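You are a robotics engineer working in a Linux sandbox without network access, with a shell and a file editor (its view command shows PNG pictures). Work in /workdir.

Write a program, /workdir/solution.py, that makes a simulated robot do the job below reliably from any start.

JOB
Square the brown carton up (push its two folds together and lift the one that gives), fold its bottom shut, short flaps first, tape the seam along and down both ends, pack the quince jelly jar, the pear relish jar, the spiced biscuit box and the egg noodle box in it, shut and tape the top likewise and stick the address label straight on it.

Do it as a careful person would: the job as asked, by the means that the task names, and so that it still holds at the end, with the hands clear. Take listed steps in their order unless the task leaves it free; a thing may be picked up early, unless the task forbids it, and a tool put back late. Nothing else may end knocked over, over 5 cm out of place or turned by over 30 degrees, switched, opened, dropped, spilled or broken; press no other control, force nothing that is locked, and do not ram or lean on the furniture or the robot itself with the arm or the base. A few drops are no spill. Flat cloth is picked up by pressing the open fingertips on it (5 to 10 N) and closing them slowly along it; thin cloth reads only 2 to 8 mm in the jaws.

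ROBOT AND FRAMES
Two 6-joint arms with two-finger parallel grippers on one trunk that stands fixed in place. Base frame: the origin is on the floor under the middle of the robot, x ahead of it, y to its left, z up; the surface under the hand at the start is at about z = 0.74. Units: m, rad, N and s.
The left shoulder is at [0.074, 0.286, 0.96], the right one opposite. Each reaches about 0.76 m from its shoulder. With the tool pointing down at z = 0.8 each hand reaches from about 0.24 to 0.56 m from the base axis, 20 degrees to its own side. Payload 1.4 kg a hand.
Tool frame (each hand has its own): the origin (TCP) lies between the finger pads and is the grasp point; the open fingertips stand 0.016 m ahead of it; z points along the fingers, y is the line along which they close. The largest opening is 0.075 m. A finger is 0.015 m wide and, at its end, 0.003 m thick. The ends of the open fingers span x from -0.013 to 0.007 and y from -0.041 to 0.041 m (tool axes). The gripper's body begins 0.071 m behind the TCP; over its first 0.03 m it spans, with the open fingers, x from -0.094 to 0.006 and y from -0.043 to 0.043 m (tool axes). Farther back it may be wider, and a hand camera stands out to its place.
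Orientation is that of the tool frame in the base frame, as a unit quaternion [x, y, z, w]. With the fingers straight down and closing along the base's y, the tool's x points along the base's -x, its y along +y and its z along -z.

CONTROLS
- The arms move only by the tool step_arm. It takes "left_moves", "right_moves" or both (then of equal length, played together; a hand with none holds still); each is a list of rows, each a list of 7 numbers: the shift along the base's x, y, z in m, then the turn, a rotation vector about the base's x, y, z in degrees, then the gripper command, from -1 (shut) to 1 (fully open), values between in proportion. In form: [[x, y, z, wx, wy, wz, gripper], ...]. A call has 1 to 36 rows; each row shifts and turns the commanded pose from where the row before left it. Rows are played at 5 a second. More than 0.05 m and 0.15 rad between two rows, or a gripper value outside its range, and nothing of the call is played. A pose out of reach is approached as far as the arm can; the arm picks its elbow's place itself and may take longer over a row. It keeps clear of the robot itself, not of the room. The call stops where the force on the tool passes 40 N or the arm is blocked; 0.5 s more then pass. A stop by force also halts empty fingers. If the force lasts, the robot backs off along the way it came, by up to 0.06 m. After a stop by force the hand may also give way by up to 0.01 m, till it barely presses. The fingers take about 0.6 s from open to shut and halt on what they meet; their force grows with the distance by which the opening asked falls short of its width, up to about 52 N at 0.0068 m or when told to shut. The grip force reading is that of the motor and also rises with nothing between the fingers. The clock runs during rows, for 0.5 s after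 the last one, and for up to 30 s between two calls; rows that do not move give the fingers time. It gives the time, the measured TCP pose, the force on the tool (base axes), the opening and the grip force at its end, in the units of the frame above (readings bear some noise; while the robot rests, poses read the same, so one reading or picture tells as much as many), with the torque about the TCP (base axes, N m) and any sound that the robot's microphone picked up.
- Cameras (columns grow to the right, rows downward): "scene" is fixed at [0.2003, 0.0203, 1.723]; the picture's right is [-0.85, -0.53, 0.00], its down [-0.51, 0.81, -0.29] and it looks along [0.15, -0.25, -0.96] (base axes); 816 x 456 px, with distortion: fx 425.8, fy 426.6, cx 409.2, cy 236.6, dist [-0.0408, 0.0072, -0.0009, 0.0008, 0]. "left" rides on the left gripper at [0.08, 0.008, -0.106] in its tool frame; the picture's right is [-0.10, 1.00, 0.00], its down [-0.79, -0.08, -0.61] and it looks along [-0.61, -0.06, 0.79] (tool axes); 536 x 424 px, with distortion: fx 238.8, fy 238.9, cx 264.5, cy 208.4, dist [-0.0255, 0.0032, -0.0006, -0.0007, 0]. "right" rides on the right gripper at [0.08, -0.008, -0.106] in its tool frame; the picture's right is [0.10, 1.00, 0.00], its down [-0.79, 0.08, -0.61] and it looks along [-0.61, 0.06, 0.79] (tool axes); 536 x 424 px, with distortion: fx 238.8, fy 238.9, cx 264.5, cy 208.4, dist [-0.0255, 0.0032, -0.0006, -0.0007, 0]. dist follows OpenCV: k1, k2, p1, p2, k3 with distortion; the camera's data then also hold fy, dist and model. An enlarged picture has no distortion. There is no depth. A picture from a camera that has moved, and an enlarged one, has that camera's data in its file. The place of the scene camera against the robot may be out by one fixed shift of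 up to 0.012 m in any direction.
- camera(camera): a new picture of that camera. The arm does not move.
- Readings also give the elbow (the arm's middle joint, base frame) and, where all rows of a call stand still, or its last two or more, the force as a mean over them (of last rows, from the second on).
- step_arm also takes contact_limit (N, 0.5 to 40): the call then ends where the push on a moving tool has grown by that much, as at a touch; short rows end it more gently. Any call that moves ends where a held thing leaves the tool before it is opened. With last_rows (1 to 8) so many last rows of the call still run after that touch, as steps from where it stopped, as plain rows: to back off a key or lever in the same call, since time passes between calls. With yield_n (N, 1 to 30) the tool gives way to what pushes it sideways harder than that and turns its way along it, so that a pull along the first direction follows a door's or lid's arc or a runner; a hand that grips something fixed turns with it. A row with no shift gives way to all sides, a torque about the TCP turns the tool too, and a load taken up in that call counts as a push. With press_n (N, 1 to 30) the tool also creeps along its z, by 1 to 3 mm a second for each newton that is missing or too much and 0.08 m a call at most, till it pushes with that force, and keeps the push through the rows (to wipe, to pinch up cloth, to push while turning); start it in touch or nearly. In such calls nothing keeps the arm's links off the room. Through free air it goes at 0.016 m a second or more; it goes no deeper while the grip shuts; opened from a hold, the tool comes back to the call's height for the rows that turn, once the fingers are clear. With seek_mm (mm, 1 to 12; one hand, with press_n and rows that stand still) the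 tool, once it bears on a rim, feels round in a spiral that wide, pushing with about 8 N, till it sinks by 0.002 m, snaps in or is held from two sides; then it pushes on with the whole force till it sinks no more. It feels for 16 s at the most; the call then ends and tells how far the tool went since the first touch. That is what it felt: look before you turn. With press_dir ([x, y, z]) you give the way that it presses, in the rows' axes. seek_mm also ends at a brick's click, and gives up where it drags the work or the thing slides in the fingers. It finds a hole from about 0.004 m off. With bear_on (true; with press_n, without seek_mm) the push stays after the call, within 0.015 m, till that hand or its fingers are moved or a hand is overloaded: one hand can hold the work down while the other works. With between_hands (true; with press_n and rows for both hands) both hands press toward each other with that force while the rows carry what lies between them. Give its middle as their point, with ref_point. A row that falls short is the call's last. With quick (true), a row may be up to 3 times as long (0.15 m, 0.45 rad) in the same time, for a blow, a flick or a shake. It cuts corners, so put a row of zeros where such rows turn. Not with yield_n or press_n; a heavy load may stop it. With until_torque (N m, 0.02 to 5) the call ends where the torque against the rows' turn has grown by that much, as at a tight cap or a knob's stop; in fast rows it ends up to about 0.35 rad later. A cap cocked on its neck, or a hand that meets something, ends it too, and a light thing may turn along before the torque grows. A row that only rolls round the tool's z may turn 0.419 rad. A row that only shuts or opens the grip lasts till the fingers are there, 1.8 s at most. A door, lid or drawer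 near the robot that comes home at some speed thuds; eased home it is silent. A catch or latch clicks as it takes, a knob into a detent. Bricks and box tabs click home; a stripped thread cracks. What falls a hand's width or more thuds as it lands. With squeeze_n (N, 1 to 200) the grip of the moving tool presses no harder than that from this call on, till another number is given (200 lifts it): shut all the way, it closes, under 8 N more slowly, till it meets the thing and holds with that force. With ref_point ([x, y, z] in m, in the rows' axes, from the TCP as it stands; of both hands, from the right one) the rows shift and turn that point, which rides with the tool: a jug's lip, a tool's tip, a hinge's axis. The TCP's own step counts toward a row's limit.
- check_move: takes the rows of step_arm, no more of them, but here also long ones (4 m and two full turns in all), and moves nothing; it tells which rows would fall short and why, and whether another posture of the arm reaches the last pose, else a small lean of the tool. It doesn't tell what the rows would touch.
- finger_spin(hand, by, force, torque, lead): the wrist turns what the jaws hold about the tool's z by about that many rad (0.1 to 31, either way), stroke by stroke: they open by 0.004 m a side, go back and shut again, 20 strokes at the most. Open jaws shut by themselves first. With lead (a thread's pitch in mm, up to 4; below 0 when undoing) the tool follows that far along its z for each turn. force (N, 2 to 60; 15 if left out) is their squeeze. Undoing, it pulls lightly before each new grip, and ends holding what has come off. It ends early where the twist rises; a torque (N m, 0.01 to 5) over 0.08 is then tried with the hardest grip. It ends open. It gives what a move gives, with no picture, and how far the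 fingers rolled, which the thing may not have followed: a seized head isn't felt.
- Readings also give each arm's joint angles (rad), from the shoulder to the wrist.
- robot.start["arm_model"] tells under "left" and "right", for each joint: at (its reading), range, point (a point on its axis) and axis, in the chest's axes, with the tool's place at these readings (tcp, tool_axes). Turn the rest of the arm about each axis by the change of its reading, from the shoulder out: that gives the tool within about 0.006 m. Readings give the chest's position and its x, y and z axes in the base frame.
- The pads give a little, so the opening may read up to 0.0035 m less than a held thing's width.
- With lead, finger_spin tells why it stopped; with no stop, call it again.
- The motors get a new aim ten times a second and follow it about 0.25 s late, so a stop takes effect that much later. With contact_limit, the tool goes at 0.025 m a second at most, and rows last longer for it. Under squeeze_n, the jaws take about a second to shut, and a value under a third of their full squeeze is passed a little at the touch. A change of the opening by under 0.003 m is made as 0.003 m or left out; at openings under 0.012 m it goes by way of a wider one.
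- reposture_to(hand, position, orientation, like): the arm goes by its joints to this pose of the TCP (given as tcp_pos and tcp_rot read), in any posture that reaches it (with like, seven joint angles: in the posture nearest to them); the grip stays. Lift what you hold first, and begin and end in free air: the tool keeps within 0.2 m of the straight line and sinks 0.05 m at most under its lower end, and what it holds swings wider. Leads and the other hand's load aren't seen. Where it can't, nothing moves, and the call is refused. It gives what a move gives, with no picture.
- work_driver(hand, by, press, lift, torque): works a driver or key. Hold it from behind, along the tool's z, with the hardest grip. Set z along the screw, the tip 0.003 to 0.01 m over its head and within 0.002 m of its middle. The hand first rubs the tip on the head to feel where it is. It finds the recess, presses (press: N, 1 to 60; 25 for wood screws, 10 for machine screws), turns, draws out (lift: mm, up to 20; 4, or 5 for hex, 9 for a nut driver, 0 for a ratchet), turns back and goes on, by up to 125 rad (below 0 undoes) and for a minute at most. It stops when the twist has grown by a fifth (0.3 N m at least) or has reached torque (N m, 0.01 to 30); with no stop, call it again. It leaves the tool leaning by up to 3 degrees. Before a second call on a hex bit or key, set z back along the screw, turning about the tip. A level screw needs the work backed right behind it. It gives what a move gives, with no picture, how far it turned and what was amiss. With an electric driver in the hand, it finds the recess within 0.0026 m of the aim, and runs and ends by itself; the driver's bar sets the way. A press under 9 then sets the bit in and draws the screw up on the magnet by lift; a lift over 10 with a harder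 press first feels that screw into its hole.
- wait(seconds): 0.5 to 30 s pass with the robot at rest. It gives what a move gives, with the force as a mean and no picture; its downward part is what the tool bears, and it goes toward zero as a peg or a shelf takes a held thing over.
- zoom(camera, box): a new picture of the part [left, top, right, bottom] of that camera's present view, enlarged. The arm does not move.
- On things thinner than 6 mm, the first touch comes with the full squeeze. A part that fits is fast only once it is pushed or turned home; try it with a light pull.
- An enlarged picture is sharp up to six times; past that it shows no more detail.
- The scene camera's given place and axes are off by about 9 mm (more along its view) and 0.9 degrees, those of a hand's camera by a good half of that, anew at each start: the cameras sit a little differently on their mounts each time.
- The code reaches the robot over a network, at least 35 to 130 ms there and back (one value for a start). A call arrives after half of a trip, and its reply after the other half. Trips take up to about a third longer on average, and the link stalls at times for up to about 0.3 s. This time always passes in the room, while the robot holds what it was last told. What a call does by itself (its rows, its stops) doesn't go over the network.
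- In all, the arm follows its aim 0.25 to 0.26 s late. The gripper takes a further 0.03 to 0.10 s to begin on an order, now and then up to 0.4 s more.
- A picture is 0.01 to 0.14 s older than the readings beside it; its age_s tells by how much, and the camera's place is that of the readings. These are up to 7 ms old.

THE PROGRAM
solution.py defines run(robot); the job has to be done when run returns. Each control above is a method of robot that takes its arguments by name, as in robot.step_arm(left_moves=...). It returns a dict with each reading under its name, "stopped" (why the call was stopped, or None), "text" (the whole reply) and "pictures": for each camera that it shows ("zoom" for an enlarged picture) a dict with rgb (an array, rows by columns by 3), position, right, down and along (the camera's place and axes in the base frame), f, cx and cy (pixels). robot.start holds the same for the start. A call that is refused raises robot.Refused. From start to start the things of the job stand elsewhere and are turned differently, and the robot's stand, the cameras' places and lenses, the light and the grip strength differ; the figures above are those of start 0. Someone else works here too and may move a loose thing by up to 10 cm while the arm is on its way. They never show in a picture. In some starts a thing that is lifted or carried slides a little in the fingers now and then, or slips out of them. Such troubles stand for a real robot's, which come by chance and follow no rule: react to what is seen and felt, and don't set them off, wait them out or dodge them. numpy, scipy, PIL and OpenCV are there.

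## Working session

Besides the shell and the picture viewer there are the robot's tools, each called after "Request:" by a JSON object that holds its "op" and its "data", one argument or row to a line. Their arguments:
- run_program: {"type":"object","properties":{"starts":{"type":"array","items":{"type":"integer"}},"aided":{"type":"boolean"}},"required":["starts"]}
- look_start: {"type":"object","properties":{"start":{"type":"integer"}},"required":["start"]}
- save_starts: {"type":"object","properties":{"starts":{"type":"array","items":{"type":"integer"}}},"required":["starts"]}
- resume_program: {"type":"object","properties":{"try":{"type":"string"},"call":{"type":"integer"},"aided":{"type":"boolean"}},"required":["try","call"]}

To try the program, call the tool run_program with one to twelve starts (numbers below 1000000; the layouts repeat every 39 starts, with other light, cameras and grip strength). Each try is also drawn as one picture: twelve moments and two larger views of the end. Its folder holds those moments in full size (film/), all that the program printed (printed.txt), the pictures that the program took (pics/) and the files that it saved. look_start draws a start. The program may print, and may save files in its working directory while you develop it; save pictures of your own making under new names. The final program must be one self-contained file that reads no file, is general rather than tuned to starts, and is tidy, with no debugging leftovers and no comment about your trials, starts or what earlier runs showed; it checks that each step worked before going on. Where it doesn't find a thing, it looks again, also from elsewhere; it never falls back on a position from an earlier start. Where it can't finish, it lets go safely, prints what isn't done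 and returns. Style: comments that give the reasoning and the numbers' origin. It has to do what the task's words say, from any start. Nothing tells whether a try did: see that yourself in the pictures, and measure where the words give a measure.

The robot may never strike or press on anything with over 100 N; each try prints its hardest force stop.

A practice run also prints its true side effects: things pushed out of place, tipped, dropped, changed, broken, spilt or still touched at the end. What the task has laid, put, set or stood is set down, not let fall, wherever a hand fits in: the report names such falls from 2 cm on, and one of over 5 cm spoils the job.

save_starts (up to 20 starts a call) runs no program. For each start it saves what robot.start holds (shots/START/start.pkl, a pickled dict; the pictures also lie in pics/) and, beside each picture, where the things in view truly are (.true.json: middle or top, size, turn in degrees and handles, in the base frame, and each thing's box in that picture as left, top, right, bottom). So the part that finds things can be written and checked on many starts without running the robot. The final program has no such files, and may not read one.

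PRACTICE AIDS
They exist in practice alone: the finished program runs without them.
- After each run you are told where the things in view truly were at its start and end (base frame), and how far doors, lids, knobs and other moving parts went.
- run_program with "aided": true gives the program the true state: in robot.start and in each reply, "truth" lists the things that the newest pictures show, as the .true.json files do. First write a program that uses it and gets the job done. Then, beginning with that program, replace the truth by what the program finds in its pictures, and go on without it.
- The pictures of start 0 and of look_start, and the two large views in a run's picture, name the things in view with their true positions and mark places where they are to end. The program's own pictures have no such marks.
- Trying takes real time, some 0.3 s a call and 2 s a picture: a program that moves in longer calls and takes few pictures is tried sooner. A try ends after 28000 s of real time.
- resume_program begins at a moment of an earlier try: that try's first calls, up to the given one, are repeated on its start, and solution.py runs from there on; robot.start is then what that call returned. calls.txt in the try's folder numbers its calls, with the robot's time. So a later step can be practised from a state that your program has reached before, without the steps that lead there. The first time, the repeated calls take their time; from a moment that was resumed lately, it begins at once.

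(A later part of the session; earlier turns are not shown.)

```bash
cd /workdir; for f in e13 e14 e15 e16; do echo "#### $f"; cat exp/$f.py; done; for r in 019 020 021 022 023 026; do echo "== $r"; cut -c1-190 runs/${r}_start28/printed.txt | grep -v "^best\|ck " | tail -13; done
```

```text
#### e13
def run(robot):
    rig,(K,T0)=begin(robot,'023_start28/ck_half.pkl'); L,R=rig.arms
    e,a=K.R[:,0],K.R[:,1]; at=vec(0.006,0,0.012)
    rig.move(L,L.target-0.04*a+0.03*Z); rig.move(L,L.target+0.1*Z)
    rig.look(); K=K if DRY else tK(); K.p[2]=0.742; e,a=K.R[:,0],K.R[:,1]; print(K.p,heading(e))
    Rm=axes(-Z,x=-e)
    def rep(tag):
        p=K.inv()@(R.pose@vec(0.006,0,0.016)); rig.look(); print(tag,f'[{PX.n}] tip={p} F={R.felt(at).round(1)} phi={tphi()} tilt={PX.now.get("brown carton",{}).get("tilt")}'); return p
    def P(phi,back=0): return at_point(K@vec(0.095+0.135*cos(phi)+0.0035*sin(phi)+back,0,0.0015+0.135*sin(phi)-0.008),Rm,vec(0.006,0,0.016))
    def arc(p0,p1,F):
        rig.play({R:R.line(*[P(p) for p in np.linspace(p0,p1,2+abs(p1-p0)//8)[1:]],step=0.015)+[R.solve(P(p1))]*2},{R:(at,-F*e)})
    now=40
    for top,hold in ((60,0),(90,0),(90,20),(108,0)):
        arc(now,top,1.5); rep(f'top {top}')
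        if hold: rig.robot.wait(seconds=hold); rep('held')
        arc(top,12,0); rep('  rest'); now=12
    arc(12,91,1.5); rep('square'); ck('square',rig,K)
    # back bottom flap by the left hand
    Rl=lean(heading(a)-8,68,-90)
    def F(psi,r=0.05,off=0): return at_point(K@vec(-0.03,-0.0505-r*cos(psi)-(0.006+off)*sin(psi),0.1385-r*sin(psi)+(0.006+off)*cos(psi)),Rl,TIP)
    travel(rig,L,F(0,off=0.03),room()+[Box(K+0.068*Z,(0.2,0.24,0.14))]); rig.settle(L)
    for top in (45,90,130):
        rig.move(L,*[F(p) for p in range(0,top+1,15 if top<100 else 13)],step=0.012); rig.look(); tr(f'flap {top}'); print(L.felt().round(1))
        if top==130: zoom_at(rig,K@vec(0,-0.05,0.1),0.17,tag='f')
        rig.move(L,*[F(p) for p in range(top,-1,-15)],F(0,off=0.02),step=0.015); rig.look(); tr('  rest')
    ck('flap',rig,K)
#### e14
def run(robot):
    rig,K=begin(robot,'024_start28/ck_square.pkl'); L,R=rig.arms
    e,a=K.R[:,0],K.R[:,1]; at=vec(0.006,0,0.012)
    rig.look()
    for i in range(2):
        d=0.135*cos(90 if DRY else tphi()); rig.play({R:R.line(R.target-d*e,rows=4)},{R:(at,-1.5*e)}); rig.look(); print(tphi(),R.felt(at).round(1),K.inv()@(R.pose@vec(0.006,0,0.016)))
    K=K+e*((K.inv()@(R.pose@vec(0.006,0,0.016)))[0]-0.0985)
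    Rl=lean(-60,48,90); low=lowest(Rl); T=at_point(K@vec(-0.045,-0.01,0.141),Rl,low)
    car=Box(K+0.068*Z,(0.2,0.24,0.14))
    travel(rig,L,T+0.03*Z,room()+[car]); rig.settle(L); rig.move(L,T,step=0.01); rig.play({L:[L.goal]*3},{L:(low,-6*Z)})
    rig.move(R,R.target+0.03*e,step=0.01); rig.move(R,R.target+0.05*Z); rig.look(); tr('held'); print(L.felt(low).round(1),K.inv()@(L.pose@low))
    ck('held',rig,K)
    def n(psi): return -e*cos(psi)+a*sin(psi)
    def F(Rr,psi,off=0,r=0.055):
        c=np.array([[x,y,0.016] for x in(-0.008,0.006) for y in(-0.003,0.003)]); c=c[((c@Rr.T)@n(psi)).argmax()]
        return at_point(K@vec(0.095,-0.0465,0.06)+r*(-a*cos(psi)-e*sin(psi))-(0.0035+off)*n(psi),Rr,c)
    walls=[Box(K+0.137*Z,(0.19,0.238,0.004)),TABLE_TOP,CHEST]
    key,_=best_of(rig,R,[((az,t,ro),[F(lean(az,t,ro),p,o) for p,o in((0,0.025),(45,0),(90,0),(100,0))]) for az in range(30,91,10) for t in (55,65,75,85) for ro in(90,-90)],walls,0)
    Rr=lean(*key)
    travel(rig,R,F(Rr,0,0.025),room()+[car],grip=0); rig.settle(R); show(R)
    def fold(p0,p1,f):
        ps=np.linspace(p0,p1,2+abs(p1-p0)//8); ps=np.r_[ps,p1,p1]
        rig.play({R:[R.solve(F(Rr,p)) for p in ps]},{R:[(TIP,f*n(p)) for p in ps]})
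    rig.move(R,F(Rr,0),step=0.01)
    for top in (45,75,100):
        fold(0,top,0); rig.look(); tr(f'flap {top}'); print(R.felt().round(1),L.felt(low).round(1),np.round(1000*(R.pose.p-R.target.p),1))
        if top==100: zoom_at(rig,K@vec(0,-0.05,0.1),0.17,tag='f'); ck('in',rig,K)
        fold(top,0,0); rig.look(); tr('  rest')
    fold(0,100,1); rig.look(); tr('again'); rig.move(L,L.target+0.04*Z,step=0.01); rig.look(); tr('L off'); fold(100,0,0); rig.look(); tr('R off'); rig.robot.wait(seconds=10);  rig.look(); tr('later')
    ck('flap',rig,K)
#### e15
def run(robot):
    rig,K=begin(robot,'024_start28/ck_square.pkl'); L,R=rig.arms
    K=K+0.008*K.R[:,0]; e,a=K.R[:,0],K.R[:,1]; at=vec(0.006,0,0.016)
    def st(tag): rig.look(); print(tag,f'[{PX.n}] phi={tphi()} C={PX.now.get("brown carton",{}).get("centre")} tilt={PX.now.get("brown carton",{}).get("tilt")} R={K.inv()@(R.pose@at)} F={R.felt(at).round(1)}')
    # left tip on the inside of the front bottom flap
    key,(T,_)=best_of(rig,L,[((az,t,ro),[at_point(K@vec(x,-0.108,0.003),lean(az,t,ro),lowest(lean(az,t,ro))) for x in (0.0,0.11)]) for az in range(-50,1,10) for t in (45,50,55) for ro in (90,-90)],room()+[CHEST],0,mate=False)
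    low=lowest(T.R)
    travel(rig,L,T-0.04*a+0.03*Z,room()+[Box(K+0.068*Z,(0.2,0.24,0.14))]); rig.settle(L); rig.move(L,T+0.01*Z,step=0.01); rig.move(L,T,step=0.005); rig.play({L:[L.goal]*3},{L:(low,-8*Z)}); print(K.inv()@(L.pose@low),L.felt(low).round(1))
    rig.move(R,R.target+0.25*e,step=0.015); st('released'); rig.robot.wait(seconds=5); st('later')
    rig.play({L:L.line(T+0.11*e,step=0.008)+[L.solve(T+0.11*e)]*2},{L:[(low,-8*Z)]}); p=K.inv()@(L.pose@low); print(p,L.felt(low).round(1)); st('dragged')
    K=K+e*(0.11 if DRY else (vec(*PX.T['brown carton']['centre'])-vec(0.5,-0.12,0.744))@e)
    ck('dragged',rig,(K,T+0.11*e))
    Rm=R.target.R
    def P(phi,back=0): return at_point(K@vec(0.095+(0.135-0.015*(phi>90))*cos(phi)+0.0035*sin(phi)+back,0,0.0015+(0.135-0.015*(phi>90))*sin(phi)-(0.018 if phi<=90 else 0.0035*cos(phi))),Rm,at)
    now=30 if DRY else tphi()
    for top in (90,110,130,150):
        now=min(now,top-10); rig.move(R,P(now,0.03),step=0.02)
        ps=np.linspace(now,top,2+int(top-now)//8)
        rig.move(R,*[P(p) for p in ps],step=0.015); st(f'top {top}')
        rig.move(R,P(top,0.24-0.135*(top>100)*0),step=0.015); st('  rest'); now=top-60 if DRY else tphi()
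    rig.robot.wait(seconds=20); st('later'); ck('over',rig,K)
#### e16
def run(robot):
    rig,K=begin(robot,'026_start28/ck_over.pkl'); L,R=rig.arms
    K=TMAP@Pose((0.5,-0.184,0.742),rot(Z,-90)); e,a=K.R[:,0],K.R[:,1]
    def st(tag): rig.look(); print(tag,f'[{PX.n}] phi={tphi()} C={PX.now.get("brown carton",{}).get("centre")} R={K.inv()@(R.pose@at)} F={R.felt(at).round(1)}')
    Rm=axes(-Z*cos(25)-e*sin(25),x=-a); sg=np.sign(Rm[:,1]@e); at=vec(-0.001,sg*0.0375,0.016)
    def nrm(phi): return -e*sin(phi)+Z*cos(phi)
    def P(phi,back=0): return at_point(K@vec(0.095+0.122*cos(phi),0,0.0015+0.122*sin(phi))-(0.0035+back)*nrm(phi),Rm,at)
    car=Box(K+0.068*Z,(0.21,0.24,0.14))
    travel(rig,R,P(90,0.03),room()+[car],grip=WIDEST); rig.settle(R)
    for F,hold in ((3,0),(3,25)):
        rig.move(R,*[P(p) for p in range(95,136,10)],step=0.015)
        if F: rig.play({R:[R.goal]*3},{R:(at,F*nrm(135))})
        if hold: rig.robot.wait(seconds=hold)
        st(f'F={F} hold={hold}')
        rig.move(R,*[P(p) for p in range(125,94,-10)],P(95,0.04),step=0.012); st('  rest')
    rig.move(L,L.target+0.01*Z,step=0.005); rig.move(L,L.target-0.05*a+0.03*Z); ck('sq',rig,K)
    for F in (5,10):
        phi=90 if DRY else tphi()
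        if not DRY: K=tcar()
        B=Pose(K@vec(0.0675*cos(phi),0,0.069),K.R); B.p[2]=0.811
        S=turn_over(rig,B,room(),((-0.119,0.119),(-0.071,0.071)),(-0.035,0.025),55,Pose((0.44,-0.19,0),rot(Z,-85)),F=F)
        if S: break
        rig.look()
    ck('up',rig,S)
== 019
 [114] C=[0.475, -0.171, 0.742] yaw=-115.0 tilt=0 bw=178 fbf=-0 ftf=0 lbf=0 ltf=0 lw=2
[116] th=80 want=[ 0.515 -0.17   0.762] roller=[ 0.4895 -0.1775  0.7403] F=[ 1.8 -0.6 -5.1]
 [116] C=[0.475, -0.171, 0.742] yaw=-115.0 tilt=0 bbf=0 btf=0 bw=178 fbf=-0 ftf=0 lbf=0 ltf=0 lw=2
[118] th=95 want=[ 0.515 -0.17   0.762] roller=[ 0.4884 -0.1766  0.7401] F=[ 5.3  0.9 -9.7]
 [118] C=[0.475, -0.171, 0.742] yaw=-115.0 tilt=0 bbf=0 btf=0 bw=178 fbf=-0 ftf=0 lbf=0 ltf=0 lw=2
[120] th=105 want=[ 0.515 -0.17   0.762] roller=[ 0.4884 -0.1759  0.7396] F=[ 5.4  2.  -9.9]
 [120] C=[0.475, -0.171, 0.742] yaw=-115.0 tilt=0 bbf=0 btf=0 bw=178 fbf=-0 ftf=0 lbf=0 ltf=0 lw=2
[122] th=114 want=[ 0.515 -0.17   0.762] roller=[ 0.4903 -0.1749  0.7403] F=[ 3.1  1.6 -7. ]
 [122] C=[0.475, -0.171, 0.742] yaw=-115.0 tilt=0 bbf=0 btf=0 bw=178 fbf=-0 ftf=0 lbf=0 ltf=0 lw=2
[124] th=114 want=[ 0.515 -0.15   0.762] roller=[ 0.4911 -0.1579  0.7389] F=[ 2.7  1.4 -6.8]
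 [124] C=[0.475, -0.171, 0.742] yaw=-115.0 tilt=0 bbf=0 btf=0 bw=178 fbf=-0 ftf=0 lbf=0 ltf=0 lw=2
[125] th=110 want=[ 0.515 -0.13   0.822] roller=[ 0.5156 -0.1264  0.834 ] F=[ 3.   1.2 -2.8]
 [125] C=[0.475, -0.171, 0.742] yaw=-115.0 tilt=0 btf=0 bw=178 fbf=-0 ftf=0 lbf=0 ltf=0 lw=2
== 020
[103] th=45 want=[ 0.515 -0.29   0.832] roller=[ 0.5071 -0.2935  0.8188] F=[-0.7  0.6  1.7]
[107] th=45 want=[ 0.515 -0.29   0.772] roller=[ 0.5179 -0.2884  0.7823] F=[ 0.6 -0.4 -0.6]
[108] th=45 want=[ 0.515 -0.29   0.752] roller=[ 0.5064 -0.2944  0.7524] F=[ 1.1 -0.9 -1.4]
[109] th=45 want=[ 0.515 -0.29   0.752] roller=[ 0.5088 -0.2906  0.7518] F=[ 1.1 -0.2 -8.3]
[111] th=45 want=[ 0.515 -0.26   0.752] roller=[ 0.5096 -0.2662  0.7523] F=[-0.2  0.6 -8.1]
[113] th=45 want=[ 0.515 -0.21   0.752] roller=[ 0.5094 -0.2132  0.7509] F=[-0.7  0.7 -6.9]
[114] th=45 want=[ 0.515 -0.17   0.752] roller=[ 0.5104 -0.1722  0.7496] F=[-0.6  0.5 -6.7]
[116] th=80 want=[ 0.515 -0.17   0.752] roller=[ 0.5098 -0.1652  0.7507] F=[  2.   -0.6 -10. ]
[118] th=95 want=[ 0.515 -0.17   0.752] roller=[ 0.5076 -0.1675  0.751 ] F=[  4.6   0.8 -12.5]
[120] th=109 want=[ 0.515 -0.17   0.752] roller=[ 0.5086 -0.1694  0.7515] F=[  2.8   1.3 -11.2]
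[122] th=109 want=[ 0.515 -0.15   0.752] roller=[ 0.5125 -0.1536  0.7508] F=[-0.2 -0.1 -8. ]
[123] th=105 want=[ 0.515 -0.13   0.812] roller=[ 0.5183 -0.1267  0.8274] F=[ 4.7  1.9 -4.5]
== 021
5N [46] tip=[0.2485 0.009  0.0013] F=[ 0.7  7.7 -1.2] phi=2.0 tilt=None
z=0.755 F=5 [49] tip=[0.2458 0.0047 0.0067] F=[-0.8  4.1  3.5] phi=2.0 tilt=1
z=0.77 F=5 [51] tip=[0.2455 0.0031 0.0209] F=[-0.6  4.   3.3] phi=2.0 tilt=2
z=0.77 F=7 [53] tip=[0.2445 0.0054 0.0233] F=[-0.4  5.9  1.9] phi=2.0 tilt=3
z=0.77 F=9 [55] tip=[0.2432 0.0095 0.026 ] F=[-0.5  7.8  1. ] phi=2.0 tilt=3
z=0.77 F=12 [57] tip=[0.2424 0.0127 0.0271] F=[-0.6 10.5  0.8] phi=2.0 tilt=3
phi 45 [60] tip=[0.2356 0.0253 0.0802] F=[-1.3  7.8  0.1] phi=2.0 tilt=12
phi 70 [62] tip=[0.1419 0.0032 0.1083] F=[-0.4  0.3  2.7] phi=2.0 tilt=0
phi 90 [64] tip=[0.0943 0.0041 0.1182] F=[-0.9 -0.2  2.3] phi=2.0 tilt=0
phi 106 [66] tip=[0.0564 0.0055 0.1123] F=[-0.9 -0.3  1.9] phi=2.0 tilt=0
free [72] tip=[0.2248 0.0047 0.1655] F=[-0.6 -0.1  2. ] phi=2.0 tilt=0
later [74] tip=[0.2248 0.0047 0.1655] F=[-0.6 -0.1  2. ] phi=2.0 tilt=0
 [74] C=[0.508, -0.129, 0.742] yaw=-90.0 tilt=0 bbf=0 btf=0 bw=178 fbf=0 ftf=-0 lbf=0 lw=2
== 022
phi 25 [67] tip=[ 0.2148 -0.0038  0.0395] F=[-0.5 -0.1  3.6] phi=2.0 tilt=0
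phi 45 [69] tip=[ 0.1933 -0.0018  0.0748] F=[-0.6 -0.6  2. ] phi=2.0 tilt=0
top 60 [73] tip=[ 0.1677 -0.0011  0.0943] F=[-0.7 -0.5  2.6] phi=2.0 tilt=0
  rest [76] tip=[0.2314 0.001  0.0671] F=[-0.9 -0.1  2. ] phi=2.0 tilt=0
top 75 [80] tip=[ 0.1353 -0.0012  0.108 ] F=[-0.8 -0.5  2.8] phi=2.0 tilt=0
  rest [84] tip=[0.2318 0.0011 0.0675] F=[-0.8  0.   1.8] phi=2.0 tilt=0
top 90 [89] tip=[ 0.0994 -0.0007  0.1178] F=[-0.5 -0.2  1.5] phi=2.0 tilt=0
  rest [94] tip=[0.2324 0.0013 0.067 ] F=[-0.6  0.1  1.6] phi=2.0 tilt=0
top 108 [101] tip=[0.0576 0.0015 0.1136] F=[-0.4  0.   0.6] phi=2.0 tilt=0
  rest [107] tip=[0.233  0.0025 0.0685] F=[-0.7  0.3  1.1] phi=2.0 tilt=0
top 108 [114] tip=[0.0557 0.0033 0.1141] F=[-0.5 -0.1  0.5] phi=2.0 tilt=0
  rest [121] tip=[0.2321 0.0025 0.0687] F=[-0.7  0.2  1.2] phi=2.0 tilt=0
 [123] C=[0.508, -0.123, 0.742] yaw=-97.0 tilt=0 bbf=0 btf=0 bw=178 fbf=-0 ftf=0 lbf=0 ltf=0 lw=2
== 023
phi 38 [69] tip=[0.2168 0.0149 0.073 ] F=[-1.   5.5  1. ] phi=29.6 tilt=2
phi 45 [71] tip=[0.2104 0.0138 0.0815] F=[-1.2  4.3  1. ] phi=34.5 tilt=2
top 60 [75] tip=[0.1945 0.0147 0.0991] F=[-0.9  4.8  0. ] phi=44.5 tilt=2
  rest [78] tip=[ 0.2329 -0.0006  0.071 ] F=[-0.6  0.2  2.1] phi=13.7 tilt=0
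top 75 [82] tip=[0.1349 0.0007 0.1107] F=[-0.5 -0.1  1.7] phi=13.7 tilt=0
  rest [86] tip=[0.2318 0.0005 0.0713] F=[-0.8  0.   2. ] phi=13.7 tilt=0
top 90 [91] tip=[0.0992 0.0005 0.1177] F=[-0.6 -0.2  1.4] phi=13.7 tilt=0
  rest [96] tip=[0.2318 0.0008 0.0704] F=[-0.9 -0.   2.5] phi=13.7 tilt=0
top 108 [103] tip=[0.0561 0.0034 0.1125] F=[-0.5 -0.1  0.8] phi=13.7 tilt=0
  rest [109] tip=[0.2319 0.0019 0.0714] F=[-0.8  0.1  2. ] phi=13.7 tilt=0
top 108 [116] tip=[0.0557 0.0034 0.1126] F=[-0.5 -0.2  0.8] phi=13.7 tilt=0
  rest [123] tip=[0.2323 0.0022 0.0719] F=[-0.7  0.2  1.6] phi=13.7 tilt=0
 [125] C=[0.508, -0.124, 0.742] yaw=-97.0 tilt=0 bbf=-0 btf=0 bw=166 fbf=-0 lbf=-0 ltf=0 lw=14 rbf=0
== 026
released [102] phi=51.6 C=[0.5, -0.12, 0.746] tilt=1 R=[0.3417 0.0033 0.126 ] F=[-0.4  0.2  1.3]
later [104] phi=51.6 C=[0.5, -0.12, 0.746] tilt=1 R=[0.3417 0.0033 0.126 ] F=[-0.4  0.2  1.3]
[ 0.0769 -0.1036 -0.0014] [ 0.3 -4.1 -9.6]
dragged [106] phi=46.3 C=[0.5, -0.182, 0.742] tilt=0 R=[0.3428 0.0035 0.126 ] F=[-0.4  0.3  1.1]
top 90 [109] phi=92.1 C=[0.5, -0.183, 0.742] tilt=0 R=[ 0.1058 -0.0031  0.112 ] F=[0.1 0.6 2. ]
  rest [111] phi=51.9 C=[0.5, -0.183, 0.742] tilt=0 R=[0.3436 0.0024 0.115 ] F=[-0.7  0.4  1.9]
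top 110 [114] phi=110.5 C=[0.5, -0.183, 0.742] tilt=0 R=[0.0669 0.0068 0.1108] F=[-1.   1.2  1.6]
  rest [116] phi=55.4 C=[0.5, -0.183, 0.742] tilt=0 R=[0.3024 0.0004 0.1096] F=[-0.7  0.3  2.7]
top 130 [119] phi=131.6 C=[0.5, -0.183, 0.742] tilt=0 R=[0.0286 0.0038 0.089 ] F=[-1.1  0.7  2.6]
  rest [121] phi=73.5 C=[0.5, -0.183, 0.742] tilt=0 R=[0.2648 0.0019 0.0909] F=[-0.6  0.2  1.9]
top 150 [124] phi=135.0 C=[0.5, -0.183, 0.742] tilt=0 R=[0.0323 0.0153 0.0735] F=[ 0.1  6.4 -4.7]
  rest [126] phi=84.8 C=[0.5, -0.183, 0.742] tilt=0 R=[0.2365 0.0017 0.0598] F=[-0.9  0.1  2.4]
later [128] phi=84.8 C=[0.5, -0.183, 0.742] tilt=0 R=[0.2365 0.0017 0.0598] F=[-0.9  0.1  2.4]
```

```bash
cd /workdir; ls; ls src exp tools; wc -l src/*.py exp/*.py
```

```text
__pycache__
exp
mk.sh
pics
runs
shots
solution.py
src
start0
tools
view
exp:
car0.py
e1.py
e10.py
e11.py
e12.py
e13.py
e14.py
e15.py
e16.py
e17.py
e18.py
e19.py
e2.py
e20.py
e21.py
e22.py
e23.py
e24.py
e25.py
e26.py
e27.py
e3.py
e4.py
e5.py
e6.py
e7.py
e8.py
e9.py
flap0.py
flap1.py
gun0.py
tape0.py
turn0.py

src:
a_math.py
b_rig.py
c_calib.py
d_space.py
dev0.py
dev1.py
e_sight.py
f_things.py
z_dev.py

tools:
ba.py
ba2.py
ba3.py
dry.py
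fitbody.py
fitk.py
fk.py
geo_tape.py
gunsearch.py
lay.py
lib.py
mont.py
t1.py
t2.py
t3.py
t4.py
t5.py
t6.py
t7.py
t8.py
t_cal.py
   170 src/a_math.py
   242 src/b_rig.py
   190 src/c_calib.py
   176 src/d_space.py
   164 src/dev0.py
    58 src/dev1.py
   198 src/e_sight.py
    77 src/f_things.py
   132 src/z_dev.py
    39 exp/car0.py
    37 exp/e1.py
    21 exp/e10.py
    34 exp/e11.py
    34 exp/e12.py
    26 exp/e13.py
    30 exp/e14.py
    21 exp/e15.py
    24 exp/e16.py
    10 exp/e17.py
    30 exp/e18.py
    40 exp/e19.py
    35 exp/e2.py
    23 exp/e20.py
    14 exp/e21.py
    13 exp/e22.py
    16 exp/e23.py
    14 exp/e24.py
    30 exp/e25.py
    25 exp/e26.py
     6 exp/e27.py
    21 exp/e3.py
    29 exp/e4.py
    24 exp/e5.py
    29 exp/e6.py
    26 exp/e7.py
    31 exp/e8.py
     8 exp/e9.py
    69 exp/flap0.py
   127 exp/flap1.py
    26 exp/gun0.py
    56 exp/tape0.py
    37 exp/turn0.py
  2412 total
```

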